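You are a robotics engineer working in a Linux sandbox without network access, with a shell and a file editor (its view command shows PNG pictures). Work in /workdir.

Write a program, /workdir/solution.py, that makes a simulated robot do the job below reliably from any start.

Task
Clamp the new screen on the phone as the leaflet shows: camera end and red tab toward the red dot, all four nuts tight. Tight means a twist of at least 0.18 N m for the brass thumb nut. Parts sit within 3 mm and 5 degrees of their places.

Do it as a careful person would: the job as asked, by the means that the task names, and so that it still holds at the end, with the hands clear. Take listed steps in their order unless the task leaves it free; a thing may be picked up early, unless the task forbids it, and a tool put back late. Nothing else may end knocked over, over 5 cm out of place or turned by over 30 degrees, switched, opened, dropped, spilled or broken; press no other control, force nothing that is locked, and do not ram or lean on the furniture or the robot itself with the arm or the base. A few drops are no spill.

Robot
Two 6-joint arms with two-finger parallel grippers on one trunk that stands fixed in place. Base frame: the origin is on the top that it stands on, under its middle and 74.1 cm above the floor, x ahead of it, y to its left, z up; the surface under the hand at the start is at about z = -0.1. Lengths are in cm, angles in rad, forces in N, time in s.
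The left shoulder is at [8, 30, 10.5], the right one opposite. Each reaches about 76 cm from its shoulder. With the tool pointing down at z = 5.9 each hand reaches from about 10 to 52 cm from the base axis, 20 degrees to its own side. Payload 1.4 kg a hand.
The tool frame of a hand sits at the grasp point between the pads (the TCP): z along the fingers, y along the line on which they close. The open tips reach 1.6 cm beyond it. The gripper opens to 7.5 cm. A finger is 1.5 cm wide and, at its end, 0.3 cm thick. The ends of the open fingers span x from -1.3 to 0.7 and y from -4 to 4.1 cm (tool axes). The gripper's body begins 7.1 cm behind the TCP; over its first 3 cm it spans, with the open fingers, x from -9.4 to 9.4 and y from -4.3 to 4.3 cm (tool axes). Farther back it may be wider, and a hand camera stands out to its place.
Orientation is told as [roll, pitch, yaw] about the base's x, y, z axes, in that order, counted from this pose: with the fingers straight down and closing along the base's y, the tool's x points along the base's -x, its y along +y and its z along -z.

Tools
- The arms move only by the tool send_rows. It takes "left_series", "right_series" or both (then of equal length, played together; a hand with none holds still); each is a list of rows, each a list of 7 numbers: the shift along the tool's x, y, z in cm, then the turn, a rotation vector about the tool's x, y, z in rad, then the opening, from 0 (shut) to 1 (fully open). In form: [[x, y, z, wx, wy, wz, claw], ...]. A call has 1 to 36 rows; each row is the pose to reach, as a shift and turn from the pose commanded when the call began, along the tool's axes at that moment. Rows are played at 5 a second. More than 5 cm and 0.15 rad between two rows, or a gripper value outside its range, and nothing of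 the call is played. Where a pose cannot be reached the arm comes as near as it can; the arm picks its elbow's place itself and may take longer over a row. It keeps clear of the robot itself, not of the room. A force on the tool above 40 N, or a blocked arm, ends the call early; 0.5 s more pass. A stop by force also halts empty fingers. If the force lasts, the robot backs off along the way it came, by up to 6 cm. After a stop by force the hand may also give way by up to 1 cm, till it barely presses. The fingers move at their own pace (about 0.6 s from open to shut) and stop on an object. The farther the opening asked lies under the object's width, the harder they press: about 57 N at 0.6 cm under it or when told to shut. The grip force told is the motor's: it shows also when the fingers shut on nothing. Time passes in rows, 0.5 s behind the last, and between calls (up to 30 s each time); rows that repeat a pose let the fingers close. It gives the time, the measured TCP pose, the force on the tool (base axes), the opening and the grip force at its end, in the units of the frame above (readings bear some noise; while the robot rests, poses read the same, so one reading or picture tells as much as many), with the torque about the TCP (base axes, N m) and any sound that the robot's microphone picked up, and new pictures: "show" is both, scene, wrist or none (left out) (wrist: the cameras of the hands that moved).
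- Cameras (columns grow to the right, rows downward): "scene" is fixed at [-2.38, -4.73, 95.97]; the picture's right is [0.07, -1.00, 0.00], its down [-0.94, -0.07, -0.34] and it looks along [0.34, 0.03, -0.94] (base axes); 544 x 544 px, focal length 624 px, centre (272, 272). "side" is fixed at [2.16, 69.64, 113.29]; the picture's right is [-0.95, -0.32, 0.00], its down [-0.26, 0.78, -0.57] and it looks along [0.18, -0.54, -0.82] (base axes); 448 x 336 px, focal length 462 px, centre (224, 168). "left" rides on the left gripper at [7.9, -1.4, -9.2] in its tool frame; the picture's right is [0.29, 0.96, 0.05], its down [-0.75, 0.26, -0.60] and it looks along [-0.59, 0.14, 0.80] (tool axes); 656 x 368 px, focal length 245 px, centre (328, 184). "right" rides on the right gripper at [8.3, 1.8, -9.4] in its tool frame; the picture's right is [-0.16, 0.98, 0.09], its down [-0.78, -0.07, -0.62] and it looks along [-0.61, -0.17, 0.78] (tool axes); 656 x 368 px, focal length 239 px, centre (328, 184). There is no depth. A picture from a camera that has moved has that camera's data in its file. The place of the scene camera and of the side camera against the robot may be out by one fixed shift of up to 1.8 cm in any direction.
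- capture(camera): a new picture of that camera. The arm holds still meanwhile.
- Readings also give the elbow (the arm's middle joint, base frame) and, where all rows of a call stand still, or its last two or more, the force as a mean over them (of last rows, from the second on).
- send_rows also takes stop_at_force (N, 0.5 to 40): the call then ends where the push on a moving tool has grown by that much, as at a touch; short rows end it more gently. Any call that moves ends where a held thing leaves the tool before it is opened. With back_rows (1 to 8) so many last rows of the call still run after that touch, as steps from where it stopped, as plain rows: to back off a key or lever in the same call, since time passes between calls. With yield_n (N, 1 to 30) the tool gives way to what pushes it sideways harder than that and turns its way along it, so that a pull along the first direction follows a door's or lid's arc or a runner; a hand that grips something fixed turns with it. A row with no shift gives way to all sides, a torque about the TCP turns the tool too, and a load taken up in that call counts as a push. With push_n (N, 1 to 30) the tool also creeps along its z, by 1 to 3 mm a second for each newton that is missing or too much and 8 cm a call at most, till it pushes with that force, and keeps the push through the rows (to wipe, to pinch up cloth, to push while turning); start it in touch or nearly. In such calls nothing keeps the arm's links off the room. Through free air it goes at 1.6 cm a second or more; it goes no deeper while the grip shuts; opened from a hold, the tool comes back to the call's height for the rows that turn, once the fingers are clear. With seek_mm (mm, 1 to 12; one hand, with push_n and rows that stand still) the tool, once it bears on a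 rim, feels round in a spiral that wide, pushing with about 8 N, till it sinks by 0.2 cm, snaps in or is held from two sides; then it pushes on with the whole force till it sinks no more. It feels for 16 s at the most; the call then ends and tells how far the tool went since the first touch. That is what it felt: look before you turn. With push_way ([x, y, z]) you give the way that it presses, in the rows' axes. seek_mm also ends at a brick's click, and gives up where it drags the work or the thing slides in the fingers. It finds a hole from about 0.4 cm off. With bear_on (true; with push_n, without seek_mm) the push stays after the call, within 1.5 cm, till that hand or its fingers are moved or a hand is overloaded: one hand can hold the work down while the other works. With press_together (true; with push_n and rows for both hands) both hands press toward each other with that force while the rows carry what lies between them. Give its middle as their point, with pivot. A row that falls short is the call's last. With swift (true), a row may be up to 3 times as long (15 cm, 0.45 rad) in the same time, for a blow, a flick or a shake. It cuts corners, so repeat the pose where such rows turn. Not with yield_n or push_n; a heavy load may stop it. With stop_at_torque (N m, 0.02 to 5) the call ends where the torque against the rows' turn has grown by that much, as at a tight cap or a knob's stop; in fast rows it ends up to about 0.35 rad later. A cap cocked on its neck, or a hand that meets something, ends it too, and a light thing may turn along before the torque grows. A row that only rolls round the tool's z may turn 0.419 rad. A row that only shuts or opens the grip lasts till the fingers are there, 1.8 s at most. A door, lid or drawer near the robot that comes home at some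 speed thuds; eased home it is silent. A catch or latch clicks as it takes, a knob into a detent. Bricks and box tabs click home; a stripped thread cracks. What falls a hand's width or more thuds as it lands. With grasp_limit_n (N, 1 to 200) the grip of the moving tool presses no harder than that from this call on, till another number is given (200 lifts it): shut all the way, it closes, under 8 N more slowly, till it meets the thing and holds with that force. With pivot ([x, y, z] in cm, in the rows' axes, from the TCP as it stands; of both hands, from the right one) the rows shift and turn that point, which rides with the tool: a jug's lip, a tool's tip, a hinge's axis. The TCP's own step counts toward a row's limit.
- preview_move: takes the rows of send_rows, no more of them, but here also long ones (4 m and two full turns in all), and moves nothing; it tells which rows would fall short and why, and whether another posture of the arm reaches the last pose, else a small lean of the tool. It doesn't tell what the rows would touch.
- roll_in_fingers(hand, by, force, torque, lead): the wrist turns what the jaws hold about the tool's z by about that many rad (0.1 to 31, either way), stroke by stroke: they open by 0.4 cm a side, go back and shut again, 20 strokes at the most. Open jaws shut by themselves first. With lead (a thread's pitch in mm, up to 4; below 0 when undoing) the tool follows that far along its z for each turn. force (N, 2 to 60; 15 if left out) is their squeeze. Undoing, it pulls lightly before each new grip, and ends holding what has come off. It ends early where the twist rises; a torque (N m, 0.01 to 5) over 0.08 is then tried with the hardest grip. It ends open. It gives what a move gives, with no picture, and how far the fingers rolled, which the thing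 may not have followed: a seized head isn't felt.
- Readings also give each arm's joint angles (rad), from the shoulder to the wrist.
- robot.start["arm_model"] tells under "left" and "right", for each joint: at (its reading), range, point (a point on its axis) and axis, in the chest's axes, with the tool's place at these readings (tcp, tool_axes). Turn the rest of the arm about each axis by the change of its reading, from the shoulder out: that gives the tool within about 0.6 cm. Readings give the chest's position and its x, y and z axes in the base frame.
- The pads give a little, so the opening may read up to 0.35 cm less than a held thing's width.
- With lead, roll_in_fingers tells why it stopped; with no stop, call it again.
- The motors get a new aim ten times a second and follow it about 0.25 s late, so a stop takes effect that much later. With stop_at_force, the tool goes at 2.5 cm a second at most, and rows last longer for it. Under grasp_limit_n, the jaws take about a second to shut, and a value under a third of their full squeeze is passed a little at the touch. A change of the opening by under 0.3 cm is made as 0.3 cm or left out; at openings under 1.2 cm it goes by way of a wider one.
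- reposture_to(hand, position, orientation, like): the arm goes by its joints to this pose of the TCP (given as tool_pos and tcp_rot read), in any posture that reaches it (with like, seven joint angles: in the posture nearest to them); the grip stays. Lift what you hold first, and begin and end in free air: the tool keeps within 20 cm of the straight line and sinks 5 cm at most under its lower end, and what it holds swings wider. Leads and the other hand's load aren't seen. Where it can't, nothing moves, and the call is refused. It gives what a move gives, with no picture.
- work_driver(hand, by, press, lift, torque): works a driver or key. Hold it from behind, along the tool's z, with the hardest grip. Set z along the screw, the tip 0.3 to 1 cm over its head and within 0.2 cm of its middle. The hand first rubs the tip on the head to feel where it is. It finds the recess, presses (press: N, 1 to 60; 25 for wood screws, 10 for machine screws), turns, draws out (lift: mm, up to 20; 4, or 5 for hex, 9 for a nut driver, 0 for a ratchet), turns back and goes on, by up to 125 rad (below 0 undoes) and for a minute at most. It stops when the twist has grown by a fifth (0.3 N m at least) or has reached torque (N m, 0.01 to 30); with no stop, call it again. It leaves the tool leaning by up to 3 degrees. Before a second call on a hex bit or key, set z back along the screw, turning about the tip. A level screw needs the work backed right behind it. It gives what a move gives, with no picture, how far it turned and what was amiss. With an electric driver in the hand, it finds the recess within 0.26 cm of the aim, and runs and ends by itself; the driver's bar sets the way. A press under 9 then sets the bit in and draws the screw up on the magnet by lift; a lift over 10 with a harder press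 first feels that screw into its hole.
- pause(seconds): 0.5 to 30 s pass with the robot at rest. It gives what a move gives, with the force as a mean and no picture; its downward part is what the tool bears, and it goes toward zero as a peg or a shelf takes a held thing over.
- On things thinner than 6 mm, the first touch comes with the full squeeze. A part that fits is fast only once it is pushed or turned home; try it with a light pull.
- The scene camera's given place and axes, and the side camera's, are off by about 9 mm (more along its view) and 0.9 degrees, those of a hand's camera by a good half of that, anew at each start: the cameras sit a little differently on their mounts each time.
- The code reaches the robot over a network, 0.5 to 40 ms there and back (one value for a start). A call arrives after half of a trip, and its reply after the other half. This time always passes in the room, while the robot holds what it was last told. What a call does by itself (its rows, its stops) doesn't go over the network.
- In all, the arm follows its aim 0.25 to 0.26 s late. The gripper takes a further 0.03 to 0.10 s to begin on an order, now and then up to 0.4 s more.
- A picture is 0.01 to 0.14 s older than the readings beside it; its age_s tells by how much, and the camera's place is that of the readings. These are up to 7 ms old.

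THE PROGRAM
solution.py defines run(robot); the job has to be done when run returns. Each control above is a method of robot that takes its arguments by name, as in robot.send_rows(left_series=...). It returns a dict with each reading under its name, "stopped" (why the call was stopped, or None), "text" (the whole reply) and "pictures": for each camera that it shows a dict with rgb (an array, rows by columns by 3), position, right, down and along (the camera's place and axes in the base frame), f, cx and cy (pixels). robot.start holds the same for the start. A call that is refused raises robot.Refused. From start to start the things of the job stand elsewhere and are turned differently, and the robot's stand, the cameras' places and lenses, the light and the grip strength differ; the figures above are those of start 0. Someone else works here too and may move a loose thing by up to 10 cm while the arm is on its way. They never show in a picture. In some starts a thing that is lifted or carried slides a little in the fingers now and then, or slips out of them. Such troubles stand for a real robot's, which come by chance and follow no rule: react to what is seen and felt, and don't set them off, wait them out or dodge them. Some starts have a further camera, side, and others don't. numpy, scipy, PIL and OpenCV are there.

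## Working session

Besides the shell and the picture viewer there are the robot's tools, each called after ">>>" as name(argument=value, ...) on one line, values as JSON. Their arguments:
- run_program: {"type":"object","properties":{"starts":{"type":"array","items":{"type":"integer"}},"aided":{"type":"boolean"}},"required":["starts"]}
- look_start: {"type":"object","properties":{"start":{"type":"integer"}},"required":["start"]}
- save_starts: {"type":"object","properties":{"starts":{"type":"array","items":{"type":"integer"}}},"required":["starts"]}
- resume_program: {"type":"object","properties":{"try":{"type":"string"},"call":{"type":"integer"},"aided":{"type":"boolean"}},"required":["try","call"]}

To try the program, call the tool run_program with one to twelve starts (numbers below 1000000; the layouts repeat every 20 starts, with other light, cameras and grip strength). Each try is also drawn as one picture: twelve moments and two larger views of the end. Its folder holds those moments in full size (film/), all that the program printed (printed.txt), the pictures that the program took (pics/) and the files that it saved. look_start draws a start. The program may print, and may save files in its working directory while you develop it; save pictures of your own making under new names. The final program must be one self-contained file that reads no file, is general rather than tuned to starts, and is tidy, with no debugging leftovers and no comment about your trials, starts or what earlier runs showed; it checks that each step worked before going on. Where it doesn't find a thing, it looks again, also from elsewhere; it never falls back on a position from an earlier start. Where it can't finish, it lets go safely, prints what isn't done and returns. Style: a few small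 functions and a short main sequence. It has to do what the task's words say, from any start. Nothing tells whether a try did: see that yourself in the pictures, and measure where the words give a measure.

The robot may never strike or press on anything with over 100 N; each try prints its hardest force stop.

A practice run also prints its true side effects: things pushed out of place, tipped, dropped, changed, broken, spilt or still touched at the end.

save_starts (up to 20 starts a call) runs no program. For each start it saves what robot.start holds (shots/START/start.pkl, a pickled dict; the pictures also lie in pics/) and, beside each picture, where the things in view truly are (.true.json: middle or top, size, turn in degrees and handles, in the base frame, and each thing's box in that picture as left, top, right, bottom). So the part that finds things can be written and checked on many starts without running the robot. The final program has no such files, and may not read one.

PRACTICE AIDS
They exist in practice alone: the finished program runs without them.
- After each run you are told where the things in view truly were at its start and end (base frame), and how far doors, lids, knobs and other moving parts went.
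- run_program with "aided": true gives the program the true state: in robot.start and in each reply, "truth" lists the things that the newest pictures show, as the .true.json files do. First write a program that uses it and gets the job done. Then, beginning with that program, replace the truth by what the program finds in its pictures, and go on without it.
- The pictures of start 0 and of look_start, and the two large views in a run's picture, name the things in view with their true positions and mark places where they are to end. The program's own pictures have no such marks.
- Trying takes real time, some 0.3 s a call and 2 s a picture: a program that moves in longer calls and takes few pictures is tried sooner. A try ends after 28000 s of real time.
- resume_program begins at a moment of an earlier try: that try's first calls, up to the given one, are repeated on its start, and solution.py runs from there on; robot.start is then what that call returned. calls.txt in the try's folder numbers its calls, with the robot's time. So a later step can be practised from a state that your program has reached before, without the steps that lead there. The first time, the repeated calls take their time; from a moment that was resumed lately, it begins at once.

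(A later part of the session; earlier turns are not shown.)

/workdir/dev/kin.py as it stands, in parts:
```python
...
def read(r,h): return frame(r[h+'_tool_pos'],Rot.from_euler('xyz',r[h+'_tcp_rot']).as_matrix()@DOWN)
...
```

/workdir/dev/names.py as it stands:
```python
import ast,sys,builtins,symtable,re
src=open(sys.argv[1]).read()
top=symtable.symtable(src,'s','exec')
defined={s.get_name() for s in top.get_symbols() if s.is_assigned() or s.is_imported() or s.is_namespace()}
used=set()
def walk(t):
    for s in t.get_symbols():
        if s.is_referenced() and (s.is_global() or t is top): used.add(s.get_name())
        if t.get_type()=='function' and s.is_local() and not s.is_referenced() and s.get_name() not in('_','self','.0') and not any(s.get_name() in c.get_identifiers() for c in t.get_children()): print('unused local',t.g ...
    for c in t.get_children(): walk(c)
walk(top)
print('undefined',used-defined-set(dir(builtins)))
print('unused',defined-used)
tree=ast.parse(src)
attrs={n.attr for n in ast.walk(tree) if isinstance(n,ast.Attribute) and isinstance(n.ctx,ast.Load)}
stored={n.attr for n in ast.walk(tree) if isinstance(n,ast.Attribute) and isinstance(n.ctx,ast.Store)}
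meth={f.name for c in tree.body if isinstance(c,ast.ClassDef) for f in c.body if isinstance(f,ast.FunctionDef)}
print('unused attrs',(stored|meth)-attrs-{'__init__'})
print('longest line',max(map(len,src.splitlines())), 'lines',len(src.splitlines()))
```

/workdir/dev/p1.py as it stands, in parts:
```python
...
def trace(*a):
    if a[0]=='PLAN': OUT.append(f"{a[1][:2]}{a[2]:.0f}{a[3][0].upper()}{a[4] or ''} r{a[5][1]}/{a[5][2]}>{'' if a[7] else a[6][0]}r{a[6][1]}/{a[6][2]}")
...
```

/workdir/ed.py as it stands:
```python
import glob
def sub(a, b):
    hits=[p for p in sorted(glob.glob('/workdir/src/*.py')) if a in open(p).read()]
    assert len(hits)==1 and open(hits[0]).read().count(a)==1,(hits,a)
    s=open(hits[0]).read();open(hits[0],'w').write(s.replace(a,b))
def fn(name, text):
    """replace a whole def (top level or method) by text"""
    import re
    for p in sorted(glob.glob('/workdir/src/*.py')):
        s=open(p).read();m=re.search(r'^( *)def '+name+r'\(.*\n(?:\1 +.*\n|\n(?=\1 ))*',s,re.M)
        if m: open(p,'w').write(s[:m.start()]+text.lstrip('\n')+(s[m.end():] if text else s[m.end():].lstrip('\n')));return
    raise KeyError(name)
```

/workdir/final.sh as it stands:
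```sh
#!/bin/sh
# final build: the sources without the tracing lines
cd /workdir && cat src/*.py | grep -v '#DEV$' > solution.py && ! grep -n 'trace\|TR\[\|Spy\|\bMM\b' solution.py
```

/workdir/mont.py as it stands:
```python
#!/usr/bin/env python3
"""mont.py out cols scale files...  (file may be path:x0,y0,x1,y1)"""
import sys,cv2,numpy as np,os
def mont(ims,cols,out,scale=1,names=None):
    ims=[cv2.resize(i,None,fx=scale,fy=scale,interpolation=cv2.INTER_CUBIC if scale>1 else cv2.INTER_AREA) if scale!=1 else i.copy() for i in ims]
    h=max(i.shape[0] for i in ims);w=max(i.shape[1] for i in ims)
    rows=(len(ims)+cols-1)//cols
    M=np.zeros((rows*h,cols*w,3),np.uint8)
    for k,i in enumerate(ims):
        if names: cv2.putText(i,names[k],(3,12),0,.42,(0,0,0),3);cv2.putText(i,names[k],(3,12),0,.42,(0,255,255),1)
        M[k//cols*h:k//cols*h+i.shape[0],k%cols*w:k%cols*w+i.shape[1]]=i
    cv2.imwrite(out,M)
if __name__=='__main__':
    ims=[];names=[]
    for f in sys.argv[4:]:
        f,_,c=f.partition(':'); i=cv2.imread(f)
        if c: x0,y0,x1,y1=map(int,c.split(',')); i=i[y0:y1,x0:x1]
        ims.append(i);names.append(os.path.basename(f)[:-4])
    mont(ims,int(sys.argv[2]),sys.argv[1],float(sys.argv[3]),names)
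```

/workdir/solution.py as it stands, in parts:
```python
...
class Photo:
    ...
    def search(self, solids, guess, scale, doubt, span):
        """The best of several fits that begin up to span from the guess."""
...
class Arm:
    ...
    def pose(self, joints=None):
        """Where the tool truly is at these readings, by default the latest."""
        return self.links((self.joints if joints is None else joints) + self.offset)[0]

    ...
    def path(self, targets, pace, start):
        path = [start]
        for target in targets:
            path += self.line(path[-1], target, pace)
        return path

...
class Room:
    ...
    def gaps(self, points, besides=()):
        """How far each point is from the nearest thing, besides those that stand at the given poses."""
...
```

```bash
cd /workdir && ./final.sh && python3 dev/names.py solution.py | tail -4; cp solution.py old/solution_056.py; rm -rf old/src_056; cp -r src old/src_056; grep -n -B6 -A3 'pause' runs/053_start146/calls.txt | head -16 | awk '{print $1,$2,$4}' | tr '\n' ';'; echo; cat > dev/at_call.py <<'EOF'
import sys,glob,os
run,n=sys.argv[1],int(sys.argv[2])
C=[l.split() for l in open(f'/workdir/runs/{run}/calls.txt')]
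P=sorted(glob.glob(f'/workdir/runs/{run}/pics/*.png'),key=lambda f:int(os.path.basename(f).split('_')[0]))
P=[p for p in P if not os.path.basename(p).startswith('000')]
stops=[i for i,c in enumerate(C) if c[3]=='pause' and C[i-1][3]=='send_rows']
k=sum(c[3]=='capture' for c in C[:stops[n]])
print(*P[k-2:k+1])
EOF
python3 dev/at_call.py 053_start146 0; ./mont.py v/m.png 3 0.7 $(python3 dev/at_call.py 053_start146 0)
```

```text
undefined set()
unused {'run'}
unused attrs set()
longest line 138 lines 1571
727-727 685.7 send_rows;728-728 686.7 send_rows;729-729 687.6 send_rows;730-730 688.6 send_rows;731-731 689.5 send_rows;732-732 690.4 send_rows;733:733 691.9 pause;734-734 692.6 reposture_to;735:735 694.2 pause;736-736 694.9 reposture_to;737-737 698.5 send_rows;738-738 698.5 capture;
/workdir/runs/053_start146/pics/757_right.png /workdir/runs/053_start146/pics/763_right.png /workdir/runs/053_start146/pics/779_scene.png
```

View /workdir/v/m.png

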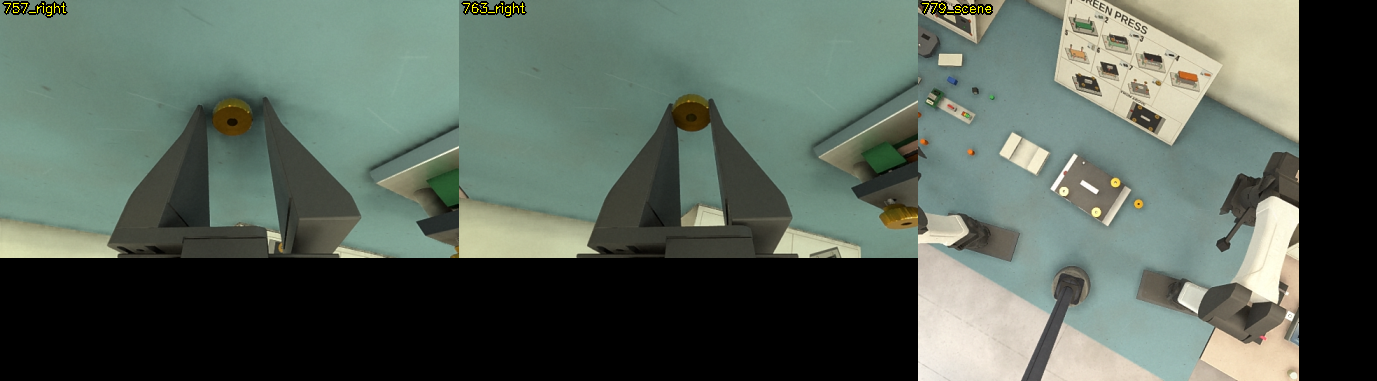

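```bash
cd /workdir && cmp solution.py old/solution_056.py; cat > dev/t23.py <<'EOF'
import glob,re,numpy as np
F={}
for f in sorted(glob.glob('/workdir/runs/0[45]*/trace.txt')+glob.glob('/workdir/runs/039*/trace.txt')):
    h=[]
    for l in open(f):
        m=re.search(r' mv . \[(.*?)\].* F \[(.*?)\]',l)
        if m: h.append((float(m[1].split()[2]),*eval(m[2])))
        for k in (' laid ',' bench ',' sink '):
            if k in l and not m: F.setdefault(k,[]).append((np.linalg.norm(h[-1][1:]),f[14:-10],h[-4:]))
for k,v in F.items():
    v.sort(key=lambda r:-r[0]);print(k,len(v),np.percentile([r[0] for r in v],[50,90,99]).round())
    for r in v[:3]: print('  ',r[1],r[2])
EOF
python3 dev/t23.py; sed -n 716,733p runs/053_start146/calls.txt | awk '{print $2,$4}' | tr '\n' ';'
```

```text
 laid  144 [ 8. 12. 14.]
   042_start86 [(1.34, 0.9, 1.6, 1.4), (0.99, 2.3, -1.1, 3.1), (0.99, -2.6, 4.8, 13.2), (0.95, -1.7, 4.9, 15.5)]
   042_start95 [(2.99, 0.4, -0.2, 0.8), (2.72, 2.8, 0.5, 3.5), (2.74, 4.5, 1.3, 8.4), (2.74, 3.8, 1.9, 13.9)]
   052_start137 [(1.23, 4.2, 1.2, 7.4), (1.09, 2.9, 0.5, 7.5), (1.09, 4.2, 2.6, 11.0), (1.11, 3.7, 2.7, 13.6)]
 sink  380 [ 7. 10. 13.]
   052_start92 [(6.94, 1.4, 2.9, 1.5), (6.78, -0.4, 0.1, 4.6), (6.79, -0.5, -0.9, 11.0), (6.8, 0.2, -3.2, 15.6)]
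   042_start99 [(6.17, 1.0, -2.4, 0.1), (5.6, -3.9, 5.0, 8.5), (5.57, -3.2, 4.6, 12.5), (5.57, -2.2, 4.2, 12.4)]
   039_start84 [(4.5, 1.2, -2.1, 0.7), (3.78, -1.4, 1.2, 6.7), (3.77, -0.1, 3.7, 10.9), (3.76, 0.1, 2.5, 12.9)]
 bench  141 [ 9. 12. 16.]
   039_start96 [(1.41, -0.9, 0.4, 3.1), (1.12, -1.1, 0.5, 4.0), (1.13, -3.9, 0.5, 10.7), (1.13, -3.7, 1.5, 16.1)]
   039_start91 [(1.4, -1.2, 3.0, 1.5), (1.16, 2.1, -0.6, 9.5), (1.18, 2.5, -1.4, 12.2), (1.19, 2.5, -2.9, 15.8)]
   052_start137 [(1.15, 1.5, 1.2, 0.9), (0.96, 0.6, 0.6, 9.3), (0.97, 0.0, -0.9, 13.9), (0.93, 0.7, 0.5, 15.0)]
672.7 send_rows;672.7 capture;673.7 send_rows;674.6 send_rows;675.6 send_rows;677.3 send_rows;679.1 send_rows;679.1 capture;682.5 send_rows;683.6 send_rows;684.8 send_rows;685.7 send_rows;686.7 send_rows;687.6 send_rows;688.6 send_rows;689.5 send_rows;690.4 send_rows;691.9 pause;
```

```bash
cd /workdir && grep -n "def lower" -A48 src/40_arm.py
```

```text
215:    def lower(self, target):
216-        """Go down to the target in short steps, and tell how far above it the tool was held up."""
217-        gaps, bears = [np.inf] * 4 + [(self.pose() - target)[2, 3]], False
218-        while gaps[-1] > 0.1 and gaps[-3 if bears else -5] - gaps[-1] > 0.12:
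219-            self.creep(raised(target, max(gaps[-1] - 0.4, -0.1)))
220-            gaps.append((self.pose() - target)[2, 3])
221-            bears = self.reply[self.side + "_ft_force"][2] > 4
222-        return gaps[-1]
223-
224-    def grip(self, width, force=None, rows=2):
225-        self.claw = min(1.0, width / 7.5)
226-        rest = self.joints + np.clip(self.aim - self.joints, -0.7 * self.SLACK, 0.7 * self.SLACK)
227-        self.send([rest] * rows, **({"grasp_limit_n": force} if force else {}))
228-
229-    def look(self):
230-        photo = Photo(self.robot.capture(camera=self.side)["pictures"][self.side])
231-        photo.pose = self.pose() @ self.mount
232-        photo.cover(self.pose(), Fingers(self.width).hulls())
233-        trace_photo(self, photo)  #DEV
234-        return photo
235-
236-    def calibrate(self):
237-        """Find how the camera sits on the hand from the outline of the open fingers."""
238-        photos = [Photo(reply["pictures"][self.side]) for reply in (self.robot.capture(camera=self.side), self.robot.start)]
239-        best = Fit(inv(self.mount), 0, 0)
240-        for photo, depth in product(photos, (0, 1.2, -1.2)):
241-            photo.pose = np.eye(4)
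242-            fit = photo.search([Fingers(self.width)], raised(inv(self.mount), depth), 1, [0.5] * 3 + [0.007] * 3, 2)
243-            best = max(best, photo.fit([Fingers(self.width)], fit.pose, 1, [0.5] * 3 + [0.003] * 3), key=lambda fit: fit.share)
244-        trace("calibrated", best.share, difference(inv(self.mount), best.pose) * MM)  #DEV
245-        if best.share < 0.55:
246-            raise Trouble(f"the {self.side} camera does not show the fingers")
247-        self.mount = inv(best.pose)
248-
249-
```

```bash
cd /workdir && cat final.sh && ls && ls old | tail -8 && diff solution.py old/solution_056.py && echo same
```

```text
#!/bin/sh
# final build: the sources without the tracing lines
cd /workdir && cat src/*.py | grep -v '#DEV$' > solution.py && ! grep -n 'trace\|TR\[\|Spy\|\bMM\b' solution.py
dev
dev.sh
ed.py
final.sh
mont.py
old
pics
runs
shots
solution.py
src
start0
tr.sh
v
src_040
src_042b
src_044
src_045
src_049
src_053
src_056
src_exp
same
```

```bash
cd /workdir && sed -n 1,225p src/40_arm.py | grep -v '#DEV$'; grep -n "\.lower(" src/*.py
```

```text
# ---------------------------------------------------------------- one arm

class Arm:
    """An arm that is steered by its joints, so that their friction, play and zero errors can be made up for."""
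    JOINTS = [0, 1, 3, 4, 5, 6]
    SLACK = np.array([0.009, 0.021, 0.013, 0.014, 0.014, 0.012])    # how far friction keeps a joint from its aim
    FLEX = np.array([0, 0.075, 0.05, 0.17, 0.15, 0.12])             # share of that gap by which the reading runs ahead
    PLAY = np.array([0.0023, 0, 0, 0, 0, 0])                        # gear play that gravity does not take up

    def __init__(self, robot, side):
        self.robot, self.side = robot, side
        model, chest = robot.start["arm_model"][side], np.round(robot.start["chest position"], 1)
        self.zero, self.points, self.axes, limits = (np.array(model[key])[self.JOINTS]
                                                     for key in ("at", "point", "axis", "range"))
        self.points += chest
        self.lowest, self.highest = limits[:, 0] + 0.025, limits[:, 1] - 0.025
        self.tool = frame(model["tcp"] + chest, Rotation.from_matrix(np.transpose(model["tool_axes"])).as_rotvec())
        self.offset = np.zeros(6)                       # true minus read joint angles
        self.claw, self.load, self.parked, self.adrift = 1.0, None, False, False
        self.note(robot.start, self.zero)
        self.mount = inv(self.pose()) @ Photo(robot.start["pictures"][side]).pose

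    def note(self, reply, aim):
        """Take in the readings; without an aim, the arm is holding still where it was stopped."""
        self.reply, self.width = reply, reply[self.side + "_gripper_width"]
        turn = Rotation.from_euler("xyz", reply[self.side + "_tcp_rot"]).as_rotvec()
        joints = np.array(reply[self.side + "_joint angles"])[self.JOINTS]
        pose, rates = self.chain(joints)
        miss = difference(pose, frame(reply[self.side + "_tool_pos"], turn) @ FINGERS_DOWN)
        weighted = rates.T * np.square([0.055] * 3 + [1] * 3)       # blend the two noisy readings
        joints += np.linalg.solve(weighted @ rates + np.eye(6), weighted @ miss)
        self.aim = joints if aim is None else aim
        self.joints = joints - self.FLEX * (self.aim - joints) - self.PLAY * np.tanh((self.aim - joints) / 0.002)

    def links(self, joints):
        """The tool's pose, and an axis and a point for each joint."""
        pose, lines = np.eye(4), []
        for axis, point, angle in zip(self.axes, self.points, joints - self.zero):
            lines.append((pose[:3, :3] @ axis, apply(pose, point)))
            step = frame(turn=axis * angle)
            step[:3, 3] = point - step[:3, :3] @ point
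            pose = pose @ step
        return pose @ self.tool, *np.swapaxes(lines, 0, 1)

    def chain(self, joints):
        """The tool's pose and its Jacobian, in the tool's axes."""
        pose, axes, points = self.links(joints)
        return pose, np.hstack([np.cross(axes, pose[:3, 3] - points) @ pose[:3, :3], axes @ pose[:3, :3]]).T

    def pose(self, joints=None):
        """Where the tool truly is at these readings, by default the latest."""
        return self.links((self.joints if joints is None else joints) + self.offset)[0]

    def tip_height(self):
        return apply(self.pose(), Fingers.LINE)[:, 2].min()

    def balls(self, joints, width):
        """Rows of centre and radius for balls that fill the arm; the first five are its upper arm."""
        pose, _, points = self.links(joints + self.offset)
        knots = np.c_[points[1:], [4.5, 4, 4, 5, 3.5]]
        hand = np.vstack([Fingers(width).balls(), np.linspace([-1, 0, -13, 1], [*self.mount[:3, 3], 1.6], 5)])
        return np.vstack([*np.linspace(knots[:-1], knots[1:], 6, axis=1), np.c_[apply(pose, hand[:, :3]), hand[:, 3]]])

    def bearing(self, pose):
        return np.arctan2(*(pose[:2, 3] - self.points[0, :2])[::-1])

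    def reach(self, pose):
        return norm(pose[:2, 3] - self.points[0, :2])

    def twist(self, tool):
        return wrapped(heading(tool @ FINGERS_DOWN) - self.bearing(tool))

    def swung(self, bearing, reach, height, twist=0.0):
        """A pose with the fingers down, told from the arm's own axis."""
        x, y, _ = self.points[0]
        return tool_at([x + reach * np.cos(bearing), y + reach * np.sin(bearing), height], bearing + twist)

    def solve(self, target, margin=0.015, joints=None):
        """Readings that bring the tool to the target, and by how much its joints' ends make it miss."""
        if joints is None:
            joints = np.r_[self.bearing(target) * self.axes[0, 2], self.zero[1:5], self.twist(target) * self.axes[5, 2]]
        low = self.lowest + margin - np.minimum(self.offset, 0)
        high = self.highest - margin - np.maximum(self.offset, 0)
        weight = np.array([1, 1, 1, 5, 5, 5])
        for _ in range(25):
            joints = np.clip(joints, low, high)
            pose, rates = self.chain(joints + self.offset)
            miss, rates = difference(pose, target) * weight, rates * weight[:, None]
            step = np.linalg.lstsq(rates, miss, rcond=None)[0]
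            free = ~((joints <= low) & (step < 0) | (joints >= high) & (step > 0))
            step = np.linalg.lstsq(rates * free, miss, rcond=None)[0]
            if abs(step).max() < 1e-4:
                break
            joints = joints + step * min(1, 0.5 / abs(step).max())
        return np.clip(joints, low, high), norm(miss)

    def spaced(self, aims):
        """The aims, with more put in where they lie further apart than a row may go."""
        rows = [self.aim]
        for aim in np.clip(aims, self.lowest, self.highest):
            step = difference(self.links(rows[-1])[0], self.links(aim)[0])
            rows += list(np.linspace(rows[-1], aim, int(max(norm(step[:3]) / 4.5, norm(step[3:]) / 0.14)) + 2)[1:])
        return rows[1:]

    def rows(self, aims, claw):
        origin = self.links(self.aim)[0]
        return {self.side + "_series": [[*difference(origin, self.links(aim)[0]).tolist(), float(claw)] for aim in aims]}

    def shortfall(self, tool, width):
        """By how much the robot would hold the arm off a pose to keep it clear of its own body."""
        reply = self.robot.preview_move(**self.rows(np.linspace(self.aim, self.solve(tool)[0], 4)[1:], width / 7.5))
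        return sum(map(float, re.findall(r"3 \(.*body; short by ([\d.]+)", reply["text"])))

    def send(self, aims, **options):
        """Play a list of joint aims."""
        aims = self.spaced(aims)
        for first in range(0, len(aims), 36):
            batch = aims[first:first + 36]
            reply = self.robot.send_rows(**self.rows(batch, self.claw), **options)
            stopped = reply["stopped"] or "out of reach" in reply["text"] and "out of reach"
            self.note(reply, None if stopped else batch[-1])
            if stopped:
                self.load = None if "left the tool" in stopped else self.load
                self.adrift = True
                raise Trouble(f"the {self.side} arm was stopped ({stopped})")

    def rest(self):
        """Command the pose that the arm stands in: after any stop, rows count from a known pose only then."""
        self.note(self.robot.pause(seconds=1), None)
        position, orientation, like = (self.reply[self.side + key] for key in ("_tool_pos", "_tcp_rot", "_joint angles"))
        with suppress(self.robot.Refused):
            self.note(self.robot.reposture_to(hand=self.side, position=position, orientation=orientation, like=like), self.aim)
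        self.adrift = False

    def line(self, start, target, pace):
        """Joint angles along a straight line from the joints `start` to a pose, `pace` cm to a row."""
        goal = self.solve(target)[0]
        a, b = self.pose(start), self.pose(goal)
        count = int(max(norm((b - a)[:3, 3]) / pace, norm(difference(a, b)[3:]) / 0.135, abs(goal - start).max() / 0.18)) + 1
        path = []
        for share in np.arange(1, count) / count:
            between = start + share * (goal - start)
            pose = self.pose(between)
            pose[:3, 3] = a[:3, 3] + share * (b - a)[:3, 3]
            path.append(self.solve(pose, joints=between)[0])
        return path + [goal]

    def path(self, targets, pace, start):
        path = [start]
        for target in targets:
            path += self.line(path[-1], target, pace)
        return path

    def move(self, *targets, pace=3.0):
        path, self.parked = self.path(targets, pace, self.joints), False
        aims = list(path[1:] + np.clip(np.diff(path, axis=0) / 0.003, -0.75, 0.75) * self.SLACK)
        self.send(aims + aims[-1:])

    def check_free(self):
        if norm(difference(self.pose(), self.pose(self.aim)) * [1, 1, 1, 30, 30, 30]) > 5:
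            raise Trouble(f"something holds the {self.side} arm back")

    def nudge(self, step, rows=1):
        """A short step of the joints, each aim running ahead by what the friction takes."""
        way, lag = np.sign(step) * (abs(step) > 0.0012), self.aim - self.joints
        lead = np.where(way, way * np.clip(way * lag, 0.7 * self.SLACK, 1.7 * self.SLACK), lag)
        self.send([self.joints + lead + way * abs(step) * min(1, k / rows) for k in range(1, rows + 2)])

    def creep(self, target):
        miss = difference(self.pose(), target)
        step = self.solve(target, joints=self.joints)[0] - self.joints
        self.nudge(step, 1 + int(norm(miss[:3]) / 0.5 + norm(miss[3:]) / 0.08))

    def settle(self, target):
        for _ in range(3):
            self.creep(target)
            if norm((self.pose() - target)[:3, 3]) < 0.18:
                break

    def correction(self, target, point, round_part):
        """Steps of shoulder and wrist that bring a point of the tool to where the target has it.

        A round part may turn, so that the wrist's roll, with its short lever, can do the fine work.
        """
        pose, rates = self.chain(self.joints + self.offset)
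        miss = difference(pose @ frame(point), target @ frame(point))
        rates[:3] += np.cross(rates[3:].T, point).T
        rows, ease = ([0, 1, 2], [0, 1, 0, 0.06, 0.3, 1]) if round_part else ([0, 1, 2, 5], [0, 1, 0, 1, 1, 1])
        return np.linalg.lstsq(rates[rows] * ease, miss[rows], rcond=None)[0] * ease

    def poise(self, target, height):
        """Hover so that the shoulder alone, which swings true whatever its friction, can lower the tool to the target."""
        goal = self.solve(target, joints=self.joints)[0]
        goal[1] -= height / self.chain(goal)[1][2, 1]
        self.creep(self.pose(goal))
        sag = height - (self.pose() - target)[2, 3]
        if sag > 0.25:
            self.dip(-sag)

    def trim(self, target, point, round_part):
        """While hovering, correct with the wrist until the point would come down on its place."""
        for _ in range(8):
            step = self.correction(target, point, round_part)
            step *= abs(step) > [1, 1, 1, 0.003, 0.0025, 0.005]
            if not step.any():
                break
            self.nudge(0.85 * step)

    def dip(self, depth):
        step = depth / -(self.pose()[2, :3] @ self.chain(self.joints + self.offset)[1][:3, 1])
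        self.nudge(np.array([0, step, 0, 0, 0, 0]), 1 + int(abs(depth) / 0.25))

    def lower(self, target):
        """Go down to the target in short steps, and tell how far above it the tool was held up."""
        gaps, bears = [np.inf] * 4 + [(self.pose() - target)[2, 3]], False
        while gaps[-1] > 0.1 and gaps[-3 if bears else -5] - gaps[-1] > 0.12:
            self.creep(raised(target, max(gaps[-1] - 0.4, -0.1)))
            gaps.append((self.pose() - target)[2, 3])
            bears = self.reply[self.side + "_ft_force"][2] > 4
        return gaps[-1]

    def grip(self, width, force=None, rows=2):
        self.claw = min(1.0, width / 7.5)
src/70_handling.py:84:    arm.lower(raised(pose @ hold.grip, -1.2 - kind.tips * scale))
src/70_handling.py:102:    arm.lower(raised(tool, -3))
src/70_handling.py:164:    arm.lower(raised(tool, -1))
src/70_handling.py:232:    gap = arm.lower(target)
```

```bash
cd /workdir && cat src/70_handling.py src/80_nuts.py src/90_run.py | grep -v '#DEV$'
```

```text
# ---------------------------------------------------------------- taking parts and putting them in

Load = namedtuple("Load", "kind pose origin")           # a held part, its pose in the tool's frame, and where it lay
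SHIFTS = [np.array([x, y, 0]) for x, y in ((0, 0), (1, 0), (-1, 0), (0, 1), (0, -1), (1, 1), (-1, -1), (1, -1), (-1, 1))]


def fit_loose(photo, kind, guess, scale, span):
    doubt = [1, 1, 0.4, 0.02, 0.02, 0.35 if kind.ways else 0.001] if kind.small else [1, 1, 1, 0.02, 0.02, 0.1]
    fit = photo.search(kind.solids, guess, scale, doubt, span)
    if not kind.small and fit.share < 0.85:     # glare or a neighbour's edge may have misled the search
        others = [photo.fit(kind.solids, fit.pose @ frame([x, 0, z]), scale, [1, 1, 1, 0.04, 0.04, 0.1])
                  for x in (-1.4, -0.7, 0, 0.7, 1.4) for z in (-0.6, 0, 0.6)]
        fit = max(fit, *others, key=lambda fit: fit.share)
    if not kind.small and fit.share < 0.75:     # it may lean on something
        leaning = [photo.fit(kind.solids, pose, scale, [2, 2, 2, 0.3, 0.3, 0.2], reaches=(30, 20, 14, 10, 8, 5, 3, 2, 2))
                   for pose in (fit.pose, guess, raised(guess, 2))]
        fit = max(fit, *leaning, key=lambda fit: fit.share)
    return fit


def face_of_screen(photo, kind, pose, scale):
    """Kind and pose of a screen, by the two corners where its tab may be; glare or a hidden corner tells nothing."""
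    tab = (SCREEN.solids[1].marks * [0.97, 0.95, 1] + SCREEN.height * UP) * scale
    corners = photo.colours(np.array([apply(turned, tab) for turned in turns(pose, 2)]))
    face = tones(photo.colours(apply(pose, np.dstack([*np.mgrid[-20:21, -9:10], np.ones((41, 19))]) * scale / 4)))
    red = (tones(corners)[RED] > 1.4).sum(1)
    orange, patterned = (face[WARM] > 1.5).mean() > 0.4, (abs(np.diff(face[DARK])) > 1.5).mean() > 0.045
    if orange or patterned and not red.any():       # pad and phone have the same outline
        raise Trouble("what looked like the screen is something else")
    if red.any():
        return SCREEN, turns(pose, 2)[red.argmax()]
    return SCREEN_ON_FACE if (corners[0, :, 0] < 100).all() else kind, pose


def see_part(room, arm, kind, guess, span):
    """The pose of a loose part, up to span from the guess."""
    photo, scale, fits = arm.look(), room.survey.scale, {}
    if not kind.ways and fit_loose(photo, kind, guess, scale, span).share < kind.match:
        score, pose = room.sight(photo, kind, guess[:2, 3], 2 * span)[0]
        guess = frame((pose - guess)[:3, 3]) @ guess if score > kind.sure else guess
    for state in states(kind) if kind.small else [kind]:
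        start = guess if state is kind or not state.ways else sweep(photo, state, guess[:3, 3], 3, scale)[0][1]
        fits[state] = fit_loose(photo, state, start, scale, span)
    state = max(fits, key=lambda state: fits[state].share * fits[state].count ** 2)
    pose = levelled(fits[state].pose) if kind.small else fits[state].pose
    room.sightings[kind].pop(0)
    room.measured = {}
    if fits[state].share < state.match:
        raise Trouble(f"the {kind.name} is not where it was")
    if kind in states(SCREEN):
        state, pose = face_of_screen(photo, kind, pose, scale)
    if kind.flat and fits[kind].share > 0.9:
        room.mistaken = []
    room.measured[state] = pose
    room.sightings[state].insert(0, (1, pose))
    if state is not kind or kind is SCREEN and abs(heading(inv(guess) @ pose)) > 2:
        raise Trouble(f"the {states(kind)[0].name} lies another way round")
    return pose


def see_load(room, arm, photo):
    """Measure how the part sits in the fingers, and mask it in the picture."""
    kind, scale = arm.load.kind, room.survey.scale
    doubt = [0.1, 0.1, 0.002, 0.005, 0.005, 0.001] if kind.small else [0.4, 0.3, 0.3, 0.04, 0.04, 0.1]
    fit = photo.fit(kind.solids, arm.pose() @ arm.load.pose, scale, doubt, reaches=(5, 3, 2, 2))
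    if not kind.small and fit.share < 0.6:
        fit = fit_loose(photo, kind, arm.pose() @ arm.load.pose, scale, 1.5)
    if abs(arm.width - kind.width * scale) > 0.4 or not kind.small and fit.share < 0.4:
        raise Trouble(f"the {kind.name} is not held well")
    held = inv(arm.pose()) @ fit.pose
    if kind is PAD:                     # squeezed, it looks higher than it is
        held = held @ frame(min(0, difference(held, arm.load.pose)[2]) * UP)
    arm.load = arm.load._replace(pose=held)
    photo.cover(fit.pose, [solid.vertices() * scale for solid in kind.bulk])


def touch_bench(room, hold, kind, pose):
    """A small part's distance does not show well, so feel for the bench beside it. Tell the part's pose."""
    arm, scale = hold.arm, room.survey.scale
    ray = pose[:3, 3] + kind.height * scale * UP - (arm.pose() @ arm.mount)[:3, 3]
    arm.creep(raised(pose @ hold.grip, 1 - kind.tips * scale))
    arm.lower(raised(pose @ hold.grip, -1.2 - kind.tips * scale))
    if abs(arm.tip_height() - pose[2, 3]) < 0.9:      # or else a finger stands on something other than the part does
        pose = frame(ray * (arm.tip_height() - pose[2, 3]) / ray[2]) @ pose
    doubt = [0.3, 0.3, 0.001] if hold.lean < 0.3 else [0.03, 0.3, 0.3]
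    return levelled(arm.look().fit(kind.solids, pose, scale, doubt + [0.001] * 3, reaches=(5, 3, 2, 2)).pose)


def draw_off(room, arm, kind, pose):
    """With the fingertips on top of it, slide a flat part away from what leaves no room for a finger beside it."""
    rim = apply(pose, kind.bulk[0].marks * room.survey.scale) - 9 * UP
    way = max((turned[:3, 0] for turned in turns(levelled(pose), 8)),
              key=lambda way: np.minimum(room.gaps(rim + 3 * way, [pose]), 3).sum())
    tool = frame(pose[:3, 3] + way - apply(arm.pose(), 1.6 * UP)) @ arm.pose()
    arm.move(raised(arm.pose(), 2), pace=1)
    arm.grip(2, 50, 4)
    arm.settle(raised(tool, 2.5))
    arm.lower(raised(tool, -3))
    arm.move(frame(3.5 * way - 0.8 * UP) @ arm.pose(), pace=0.5)
    arm.move(raised(arm.pose(), 4), pace=1)


def grasp(room, arm, kind, pose, grip):
    """Shut the fingers on a part, feeling lower if they pass over the thin screen. Tell its pose in the tool's frame."""
    slides = kind.flat and tilt(pose) < 0.2 and apart(pose, room.survey.base) > 7.5
    for lower in (0, 0.33, 0.66, 1) if kind in states(SCREEN) else (0,):
        arm.settle(raised(pose @ grip, -lower))
        if slides and (arm.pose() - pose @ grip)[2, 3] > 0.7:
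            break
        arm.check_free()
        arm.grip(0, kind.force, 6)
        if abs(arm.width - kind.width * room.survey.scale) < 0.5:
            held = inv(arm.pose()) @ raised(pose, -lower)
            held[1, 3] = 0
            return held
        arm.grip(opening(room, kind), rows=4)
    if slides:
        draw_off(room, arm, kind, pose)
    raise Trouble(f"the fingers get no hold of the {kind.name}")


def pick(room, kind, move):
    arm, grip, width = move.hold.arm, move.hold.grip, opening(room, kind)
    top, arm.claw = (kind.height - kind.tips) * room.survey.scale / np.cos(move.hold.lean), width / 7.5
    travel(room, arm, backed(move.start @ grip, top + (3.6 if kind.flat else 3)))
    pose = see_part(room, arm, kind, move.start, 2.5)
    if room.strain(arm, pose @ grip, width) > room.strain(arm, move.start @ grip, width) + 8:
        raise Trouble(f"the {kind.name} needs another grip")
    arm.creep(backed(pose @ grip, top + 1 + max(move.hold.lean, 0)))
    pose = see_part(room, arm, kind, pose, 0.6)
    if kind.small:
        pose = touch_bench(room, move.hold, kind, pose)
        arm.creep(raised(pose @ grip, 0.15))
    elif kind in (SCREEN, PAD) and apart(pose, room.survey.base) < 2.5:     # leave the part under it alone
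        pose, grip = raised(pose, max(0, (room.seat_pose(kind.seats[0]) - pose)[2, 3])), raised(grip, next(room.margins))
    held = grasp(room, arm, kind, pose, grip)
    arm.load, room.measured = Load(kind, held, room.sightings[kind].pop(0)[1]), {}
    if kind.flat and pose[2, 3] > room.survey.bench + 1 and tilt(pose) < 0.06 and room.space_round(pose) > 0:
        room.sightings[RAIL].append((1, raised(levelled(pose), -RAIL.height)))


def lift(room, arm):
    arm.move(raised(arm.pose(), 1), backed(raised(arm.pose(), 1), 2.2), pace=1)
    see_load(room, arm, arm.look())


def let_go(arm):
    """Open the fingers a little and draw them up. Tell where the part was."""
    tool, load, arm.load = arm.pose(), arm.load, None
    arm.grip(arm.width + (1.6 if load.kind is NUT else 1), rows=3)
    arm.move(raised(arm.pose(), 4), pace=1)
    return tool @ load.pose


def lay_down(room, arm, pose):
    kind, tool = arm.load.kind, pose @ inv(arm.load.pose)
    travel(room, arm, raised(tool, 1.8))
    arm.lower(raised(tool, -1))
    pose = let_go(arm)
    if kind.righted and tilt(pose) > 1:
        middle = apply(pose, kind.height / 2 * UP)
        kind, pose = kind.righted, frame([*middle[:2], room.survey.bench], heading(pose) * UP)
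    room.sightings[kind].insert(0, (1, levelled(pose)))


def put_aside(room, arm, elsewhere=False):
    """Lay the load back where it lay, or on a bare spot if that was on or close beside another thing."""
    kind, held, spot = arm.load
    if elsewhere or room.space_round(spot) < 5 * kind.small:
        spots = sorted(bare_spots(room, kind, spot), key=lambda other: apart(other, spot)) + [spot]
        spot = cheapest((best_turn(room, kind, Hold(arm, 0, 0, inv(held)), other) for other in spots), 2)[1]
    lay_down(room, arm, spot)


def turn_over(room, hold):
    """Pass the upturned screen to the other hand, which takes it from its front and lays it down."""
    giver, taker, (kind, held, origin), scale = hold.arm, room.other[hold.arm], hold.arm.load, room.survey.scale
    travel(room, giver, tool_at([28, 0, 22], -np.sign(giver.points[0, 1]) * np.pi / 2, 1.45 + hold.lean / 2))
    pose = max(turns(giver.pose() @ held @ frame(kind.height * UP, [np.pi, 0, 0]), 2), key=lambda pose: pose[2, 0])
    grip, taker.claw = backed(tool_at([0 if hold.shift else -3, 0, 0.35], 0, -0.2), 1), 1
    taker.move(taker.swung(0, 30, 22), backed(pose @ grip, 5))
    for distance in (4, 2):
        taker.creep(backed(pose @ grip, distance))
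        photo = taker.look()
        pose = fit_loose(photo, kind, pose, scale, distance / 3).pose
    kind, turned = face_of_screen(photo, kind, pose, scale)
    giver.load, taker.load = None, Load(kind, grasp(room, taker, kind, pose, grip) @ inv(pose) @ turned, origin)
    giver.grip(7.5, rows=3)
    giver.move(backed(giver.pose(), 5), giver.swung(0, 30, 22), giver.berth)
    put_aside(room, taker, elsewhere=True)


def aim_at_seat(room, arm, seat):
    """The pose of the tool that brings its load to the entry above a seat, which is a pose in the base's frame."""
    photo, kind = arm.look(), arm.load.kind
    see_load(room, arm, photo)
    place = (room.survey.base if kind is PLATE else see_base(room, arm, photo)) @ seat      # the plate hides the base
    if not kind.ways:
        place = place @ frame(turn=heading(inv(place) @ arm.pose() @ arm.load.pose) * UP)
    return place @ frame(kind.entry * room.survey.scale * UP) @ inv(arm.load.pose)


def shake_down(arm):
    """Loose a sleeve that has caught where its stud's thread ends, and sway it until the fingers close on nothing."""
    tool, width = arm.pose(), arm.width
    for turn in (0, 0.4, -0.4, 0.2, -0.2, 0):
        arm.grip(width + 0.8, rows=3)
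        arm.grip(0.9, rows=4)
        if arm.width < width - 0.15:
            break
        arm.grip(width + 0.8, rows=3)
        for aside in (0.7, -0.7, 0):
            arm.creep(tool @ frame(turn=turn * UP) @ frame([0, aside, 0]))


def sink(room, arm, entry, seat):
    """Lower the load from the entry. Tell whether it went in."""
    kind = arm.load.kind
    depth = kind.entry * room.survey.scale - kind.release
    target = raised(entry, -depth)
    target[:2, 3] = arm.pose()[:2, 3]
    gap = arm.lower(target)
    if kind is SLEEVE and 0.25 < gap < depth - 0.8:
        shake_down(arm)
    if kind is PAD:                     # it is too soft for the guides to centre it
        arm.trim(raised(aim_at_seat(room, arm, seat), -depth), arm.load.pose[:3, 3], False)
    if kind in (PHONE, SCREEN):         # one end may have stayed on a guide
        place = aim_at_seat(room, arm, seat) @ arm.load.pose
        lie = inv(place) @ arm.pose() @ arm.load.pose
        return lie[2, 3] + 6 * tilt(lie) < -0.3 * kind.entry
    return gap < max(0.6, depth - 0.8)


def put_in(room, arm, move):
    kind, seat = arm.load.kind, inv(room.survey.base) @ move.end
    seat[:3, 3] = np.multiply(move.seat, room.survey.scale)
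    if kind.ways:
        seat = frame(seat[:3, 3], np.round(heading(seat) / np.pi) * np.pi * UP)
    if kind is SCREEN and norm(difference(room.survey.base @ seat, arm.load.origin) * [0.5, 0.5, 1, 6, 6, 3]) < 0.35:
        return let_go(arm)              # it has slipped right into its seat, and the phone might come up with it
    lift(room, arm)
    if kind.flat and room.misfits > 1:
        room.misfits, room.barred = 0, arm
        raise Trouble(f"something keeps the {kind.name} off its seat")
    hover = raised(room.survey.base @ seat, kind.entry * room.survey.scale + (2.4 if kind is PLATE else 1.6)) @ inv(arm.load.pose)
    travel(room, arm, hover)
    unsure, room.unsure = room.unsure, (arm, kind, move.seat) if kind.small else None
    for shift in SHIFTS[:{PLATE: 9, NUT: 1}.get(kind, 4)]:
        arm.poise(aim_at_seat(room, arm, seat), 0.7)
        entry = aim_at_seat(room, arm, seat) @ frame(0.17 * shift)
        arm.trim(entry, arm.load.pose[:3, 3], not kind.ways)
        arm.dip((arm.pose() - entry)[2, 3] + 0.35)
        if start_thread(room, arm, move.seat) if kind is NUT else sink(room, arm, entry, seat):
            return let_go(arm)
        arm.move(raised(arm.pose(), 1), hover, pace=1)
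    room.unsure, room.barred = unsure, arm
    raise Trouble(f"the {kind.name} does not go in")


def is_seated(room, arm, kind, seat, released):
    """Look whether a part lies in its seat; if it still lies where it was released, it counts as loose again."""
    photo, scale = arm.look(), room.survey.scale
    place = see_base(room, arm, photo) @ frame(np.multiply(seat, scale))
    doubt = [0.3, 0.3, 0.2, 0.05, 0.05, 0.05] if kind.ways else [0.05, 0.05, 0.3, 0.01, 0.01, 0.001]
    fit = max(photo.fit(kind.seated, place, scale, doubt), photo.fit(kind.solids, released, scale, doubt),
              key=lambda fit: fit.share if kind is SLEEVE else fit.count)
    off = max(abs((fit.pose - place)[2, 3] - 0.05), apart(place, fit.pose), 6 * tilt(fit.pose))
    shows, fits = fit.share > (0.52 if kind is SLEEVE else 0.35), off < (1.2 if kind.small else 0.3)
    if shows and not fits:
        room.sightings[kind].insert(0, (1, levelled(fit.pose)))
    room.placed = [other for other in room.placed if other != (kind, seat)] + [(kind, seat)] * bool(shows and fits)
    room.unsure = None if shows and fits or not kind.small else room.unsure
    return shows and fits


def has_arrived(room, arm, kind, seat):
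    """After trouble at a seat, look from another side whether the part is in it all the same."""
    place, arm.claw = room.seat_pose(seat), opening(room, NUT if kind.small else kind) / 7.5
    travel(room, arm, tool_at([*place[:2, 3], room.survey.base[2, 3] + 9], arm.bearing(place) + next(room.twists)))
    return is_seated(room, arm, kind, seat, raised(place, (2.7 if kind is SLEEVE else kind.release) * room.survey.scale))


def next_part(room):
    """How the first missing part lies, and where. That is the one before it if this has left its seat and bars the way."""
    kind, pose = find(room, next(kind for kind in PARTS if room.open_seats(kind)))
    if kind in (SCREEN, PAD) and room.barred and apart(pose, room.survey.base) > 9:
        arm, room.barred, under = room.barred, None, PARTS[PARTS.index(kind) - 1]
        if not has_arrived(room, arm, under, under.seats[0]):
            return find(room, under)
    return kind, pose


def bring(room, wanted):
    """Take the next part one move toward its seat. Tell whether the wanted one has arrived."""
    if room.unsure and has_arrived(room, *room.unsure):
        return room.placed[-1][0] is wanted
    kind, pose = next_part(room)
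    room.mistaken.append(pose)
    move = plan(room, kind, pose)
    arm = move.hold.arm
    if kind is PLATE and move.seat:     # it will go on unseen, so survey the base from that very pose first
        for height in (6, 3):
            travel(room, arm, raised(move.end @ move.hold.grip, height))
            see_base(room, arm, arm.look())
    room.awkward.append(move.start @ move.hold.grip)
    pick(room, kind, move)
    room.awkward[-1], room.mistaken = move.end @ move.hold.grip, []
    if move.seat:
        released, room.unsure = put_in(room, arm, move), (arm, kind, move.seat)
        room.placed += [] if kind.small else [(kind, move.seat)]
        if not is_seated(room, arm, kind, move.seat, released):
            room.misfits += 1
            raise Trouble(f"the {kind.name} does not lie in its seat")
        room.misfits, room.barred, room.awkward = 0, None, []
        return kind is wanted
    lift(room, arm)
    if kind is SCREEN_ON_FACE:
        turn_over(room, move.hold)
    else:
        lay_down(room, arm, move.end)
    room.awkward.pop()
    return False


# ---------------------------------------------------------------- the nuts

LEAD = 0.1 / (2 * np.pi)        # cm that a nut sinks for each rad
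THREAD = 37                     # rad through which it turns freely, at the least
TIGHT = 0.3                     # N m by which the twist has to rise above that of free turning


def start_thread(room, arm, seat):
    """Turn the nut while pressing it on its stud. Tell whether it then withstands a light pull."""
    yaws, nut = stroke(room, arm, seat)[2:], arm.pose() @ arm.load.pose
    middle = np.r_[nut[:2, 3], arm.pose()[2, 3] - 0.35]
    arm.move(*(tool_at(middle, yaw) for yaw in yaws))
    height, room.turned[seat] = arm.pose()[2, 3], np.ptp(yaws)
    for pull in (0.3, 0.6, 0.6):
        arm.creep(tool_at([*middle[:2], height + pull], yaws[-1]))
    return arm.pose()[2, 3] < height + 0.15


def turn_tight(arm, middle, yaws):
    """Turn in short steps, the first with open fingers to learn the friction. Tell the twist, if the nut got tight."""
    twists = []
    for yaw in yaws[1:]:
        arm.move(tool_at(middle, yaw))
        twists.append(arm.reply[arm.side + "_torque"][2])
        twist = twists[-1] - max(np.median(twists[:1] + twists[:-4]), 0.08)
        if twist > TIGHT:
            return twist
        if arm.claw:
            arm.grip(0, 45, 5)
    return None


def screw_down(room, seat):
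    """Turn a nut down, stroke by stroke: briskly while it must be loose, and then by feel until it is tight."""
    if seat in room.open_seats(NUT):
        bring(room, NUT)
        return False
    place, width = room.seat_pose(seat), opening(room, NUT)
    arm = max(room.arms, key=lambda arm: len(stroke(room, arm, seat)[:28]) - 0.1 * abs(arm.reach(place) - 28))
    yaws, arm.claw = stroke(room, arm, seat), width / 7.5
    travel(room, arm, tool_at(place[:3, 3] + 5.5 * UP, yaws[0]))
    if not is_seated(room, arm, NUT, seat, raised(place, NUT.release)):
        room.unsure = arm, NUT, seat
        return False
    arm.settle(tool_at(room.seat_pose(seat)[:3, 3] + 4.2 * UP, yaws[0]))
    while room.turned[seat] < THREAD + 35:
        to_go = THREAD - room.turned[seat]
        place = see_base(room, arm, arm.look()) @ frame(np.multiply(seat, room.survey.scale))
        middle = place[:3, 3] + (1.6 + max(0.5, to_go * LEAD + 0.15)) * UP
        arm.settle(tool_at(middle, yaws[0]))
        room.turned[seat] += np.ptp(yaws)
        if to_go > np.ptp(yaws) + 3:
            arm.grip(0, 18, 5)
            arm.move(*(tool_at(middle, yaw) for yaw in yaws[1:]))
        elif twist := turn_tight(arm, middle, yaws):
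            room.tightness[seat] = twist
            arm.grip(width, rows=3)
            arm.move(raised(arm.pose(), 4), pace=1)
            return True
        arm.grip(width, rows=3)
        arm.move(*(tool_at(middle + 0.3 * UP, yaw) for yaw in yaws[::-1]))
    raise Trouble("a nut does not get tight")


# ---------------------------------------------------------------- the job

def clear_hands(room):
    """Put down what is held and take both hands out of the way."""
    if any(arm.adrift for arm in room.arms):
        for arm in room.arms:
            arm.rest()
    for arm in room.arms:
        if arm.load and not arm.claw and arm.width > 0.8:
            put_aside(room, arm)
        arm.load = None
        if not arm.claw:
            arm.grip(arm.width + 1.6, rows=3)
    park(room, *room.arms)
    return True


def persist(room, step, *arguments, tries=24):
    """Repeat a step until it tells that it is complete, clearing up after each trouble."""
    trouble = None
    for _ in range(tries):
        try:
            if trouble:
                print(f"Trying again, as {trouble}.")
                clear_hands(room)
            trouble = None
            if step(room, *arguments):
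                return
        except (Trouble, ValueError, room.robot.Refused) as error:
            trouble = error
    raise Trouble(trouble or "no way was found")


def run(robot):
    room = Room(robot)
    steps = [("finding the base", get_bearings)]
    steps += [(f"placing the {kind.name}" + ("s" if kind.small else ""), bring, kind) for kind in PARTS for _ in kind.seats]
    steps += [("tightening the nuts", screw_down, seat) for seat in 2 * NUT.seats]
    try:
        while steps:
            persist(room, *steps[0][1:])
            steps.pop(0)
        print("The screen is clamped; the nuts are tight at", *(f"{twist:.2f}" for twist in room.tightness.values()), "N m.")
    except Trouble as trouble:
        print(f"Giving up, as {trouble}. Not done: {', '.join(dict.fromkeys(step[0] for step in steps))}.")
    try:
        persist(room, clear_hands, tries=3)
    except Trouble as trouble:
        print(f"Not done: clearing the hands, as {trouble}.")
```

```bash
cd /workdir && PYTHONPATH=. python3 - <<'EOF'
from ed import *
sub('''        gaps, bears = [np.inf] * 4 + [(self.pose() - target)[2, 3]], False
        while gaps[-1] > 0.1 and gaps[-3 if bears else -5] - gaps[-1] > 0.12:
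''','''        gaps, force = [np.inf] * 4 + [(self.pose() - target)[2, 3]], np.zeros(3)
        while gaps[-1] > 0.1 and gaps[-3 if force[2] > 4 else -5] - gaps[-1] > 0.12 and norm(force) < 21:
''')
sub('''            bears = self.reply[self.side + "_ft_force"][2] > 4
''','''            force = self.reply[self.side + "_ft_force"]
''')
EOF
./final.sh; python3 dev/names.py solution.py | tail -4; python3 -m pyflakes solution.py 2>/dev/null; python3 -c "import ast;ast.parse(open('/workdir/solution.py').read())"; diff solution.py old/solution_056.py; cp solution.py old/solution_056b.py; cp -r src old/src_056b; wc -l solution.py
```

```text
undefined set()
unused {'run'}
unused attrs set()
longest line 138 lines 1571
688,689c688,689
<         gaps, force = [np.inf] * 4 + [(self.pose() - target)[2, 3]], np.zeros(3)
<         while gaps[-1] > 0.1 and gaps[-3 if force[2] > 4 else -5] - gaps[-1] > 0.12 and norm(force) < 21:
---
>         gaps, bears = [np.inf] * 4 + [(self.pose() - target)[2, 3]], False
>         while gaps[-1] > 0.1 and gaps[-3 if bears else -5] - gaps[-1] > 0.12:
692c692
<             force = self.reply[self.side + "_ft_force"]
---
>             bears = self.reply[self.side + "_ft_force"][2] > 4
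1571 solution.py
```

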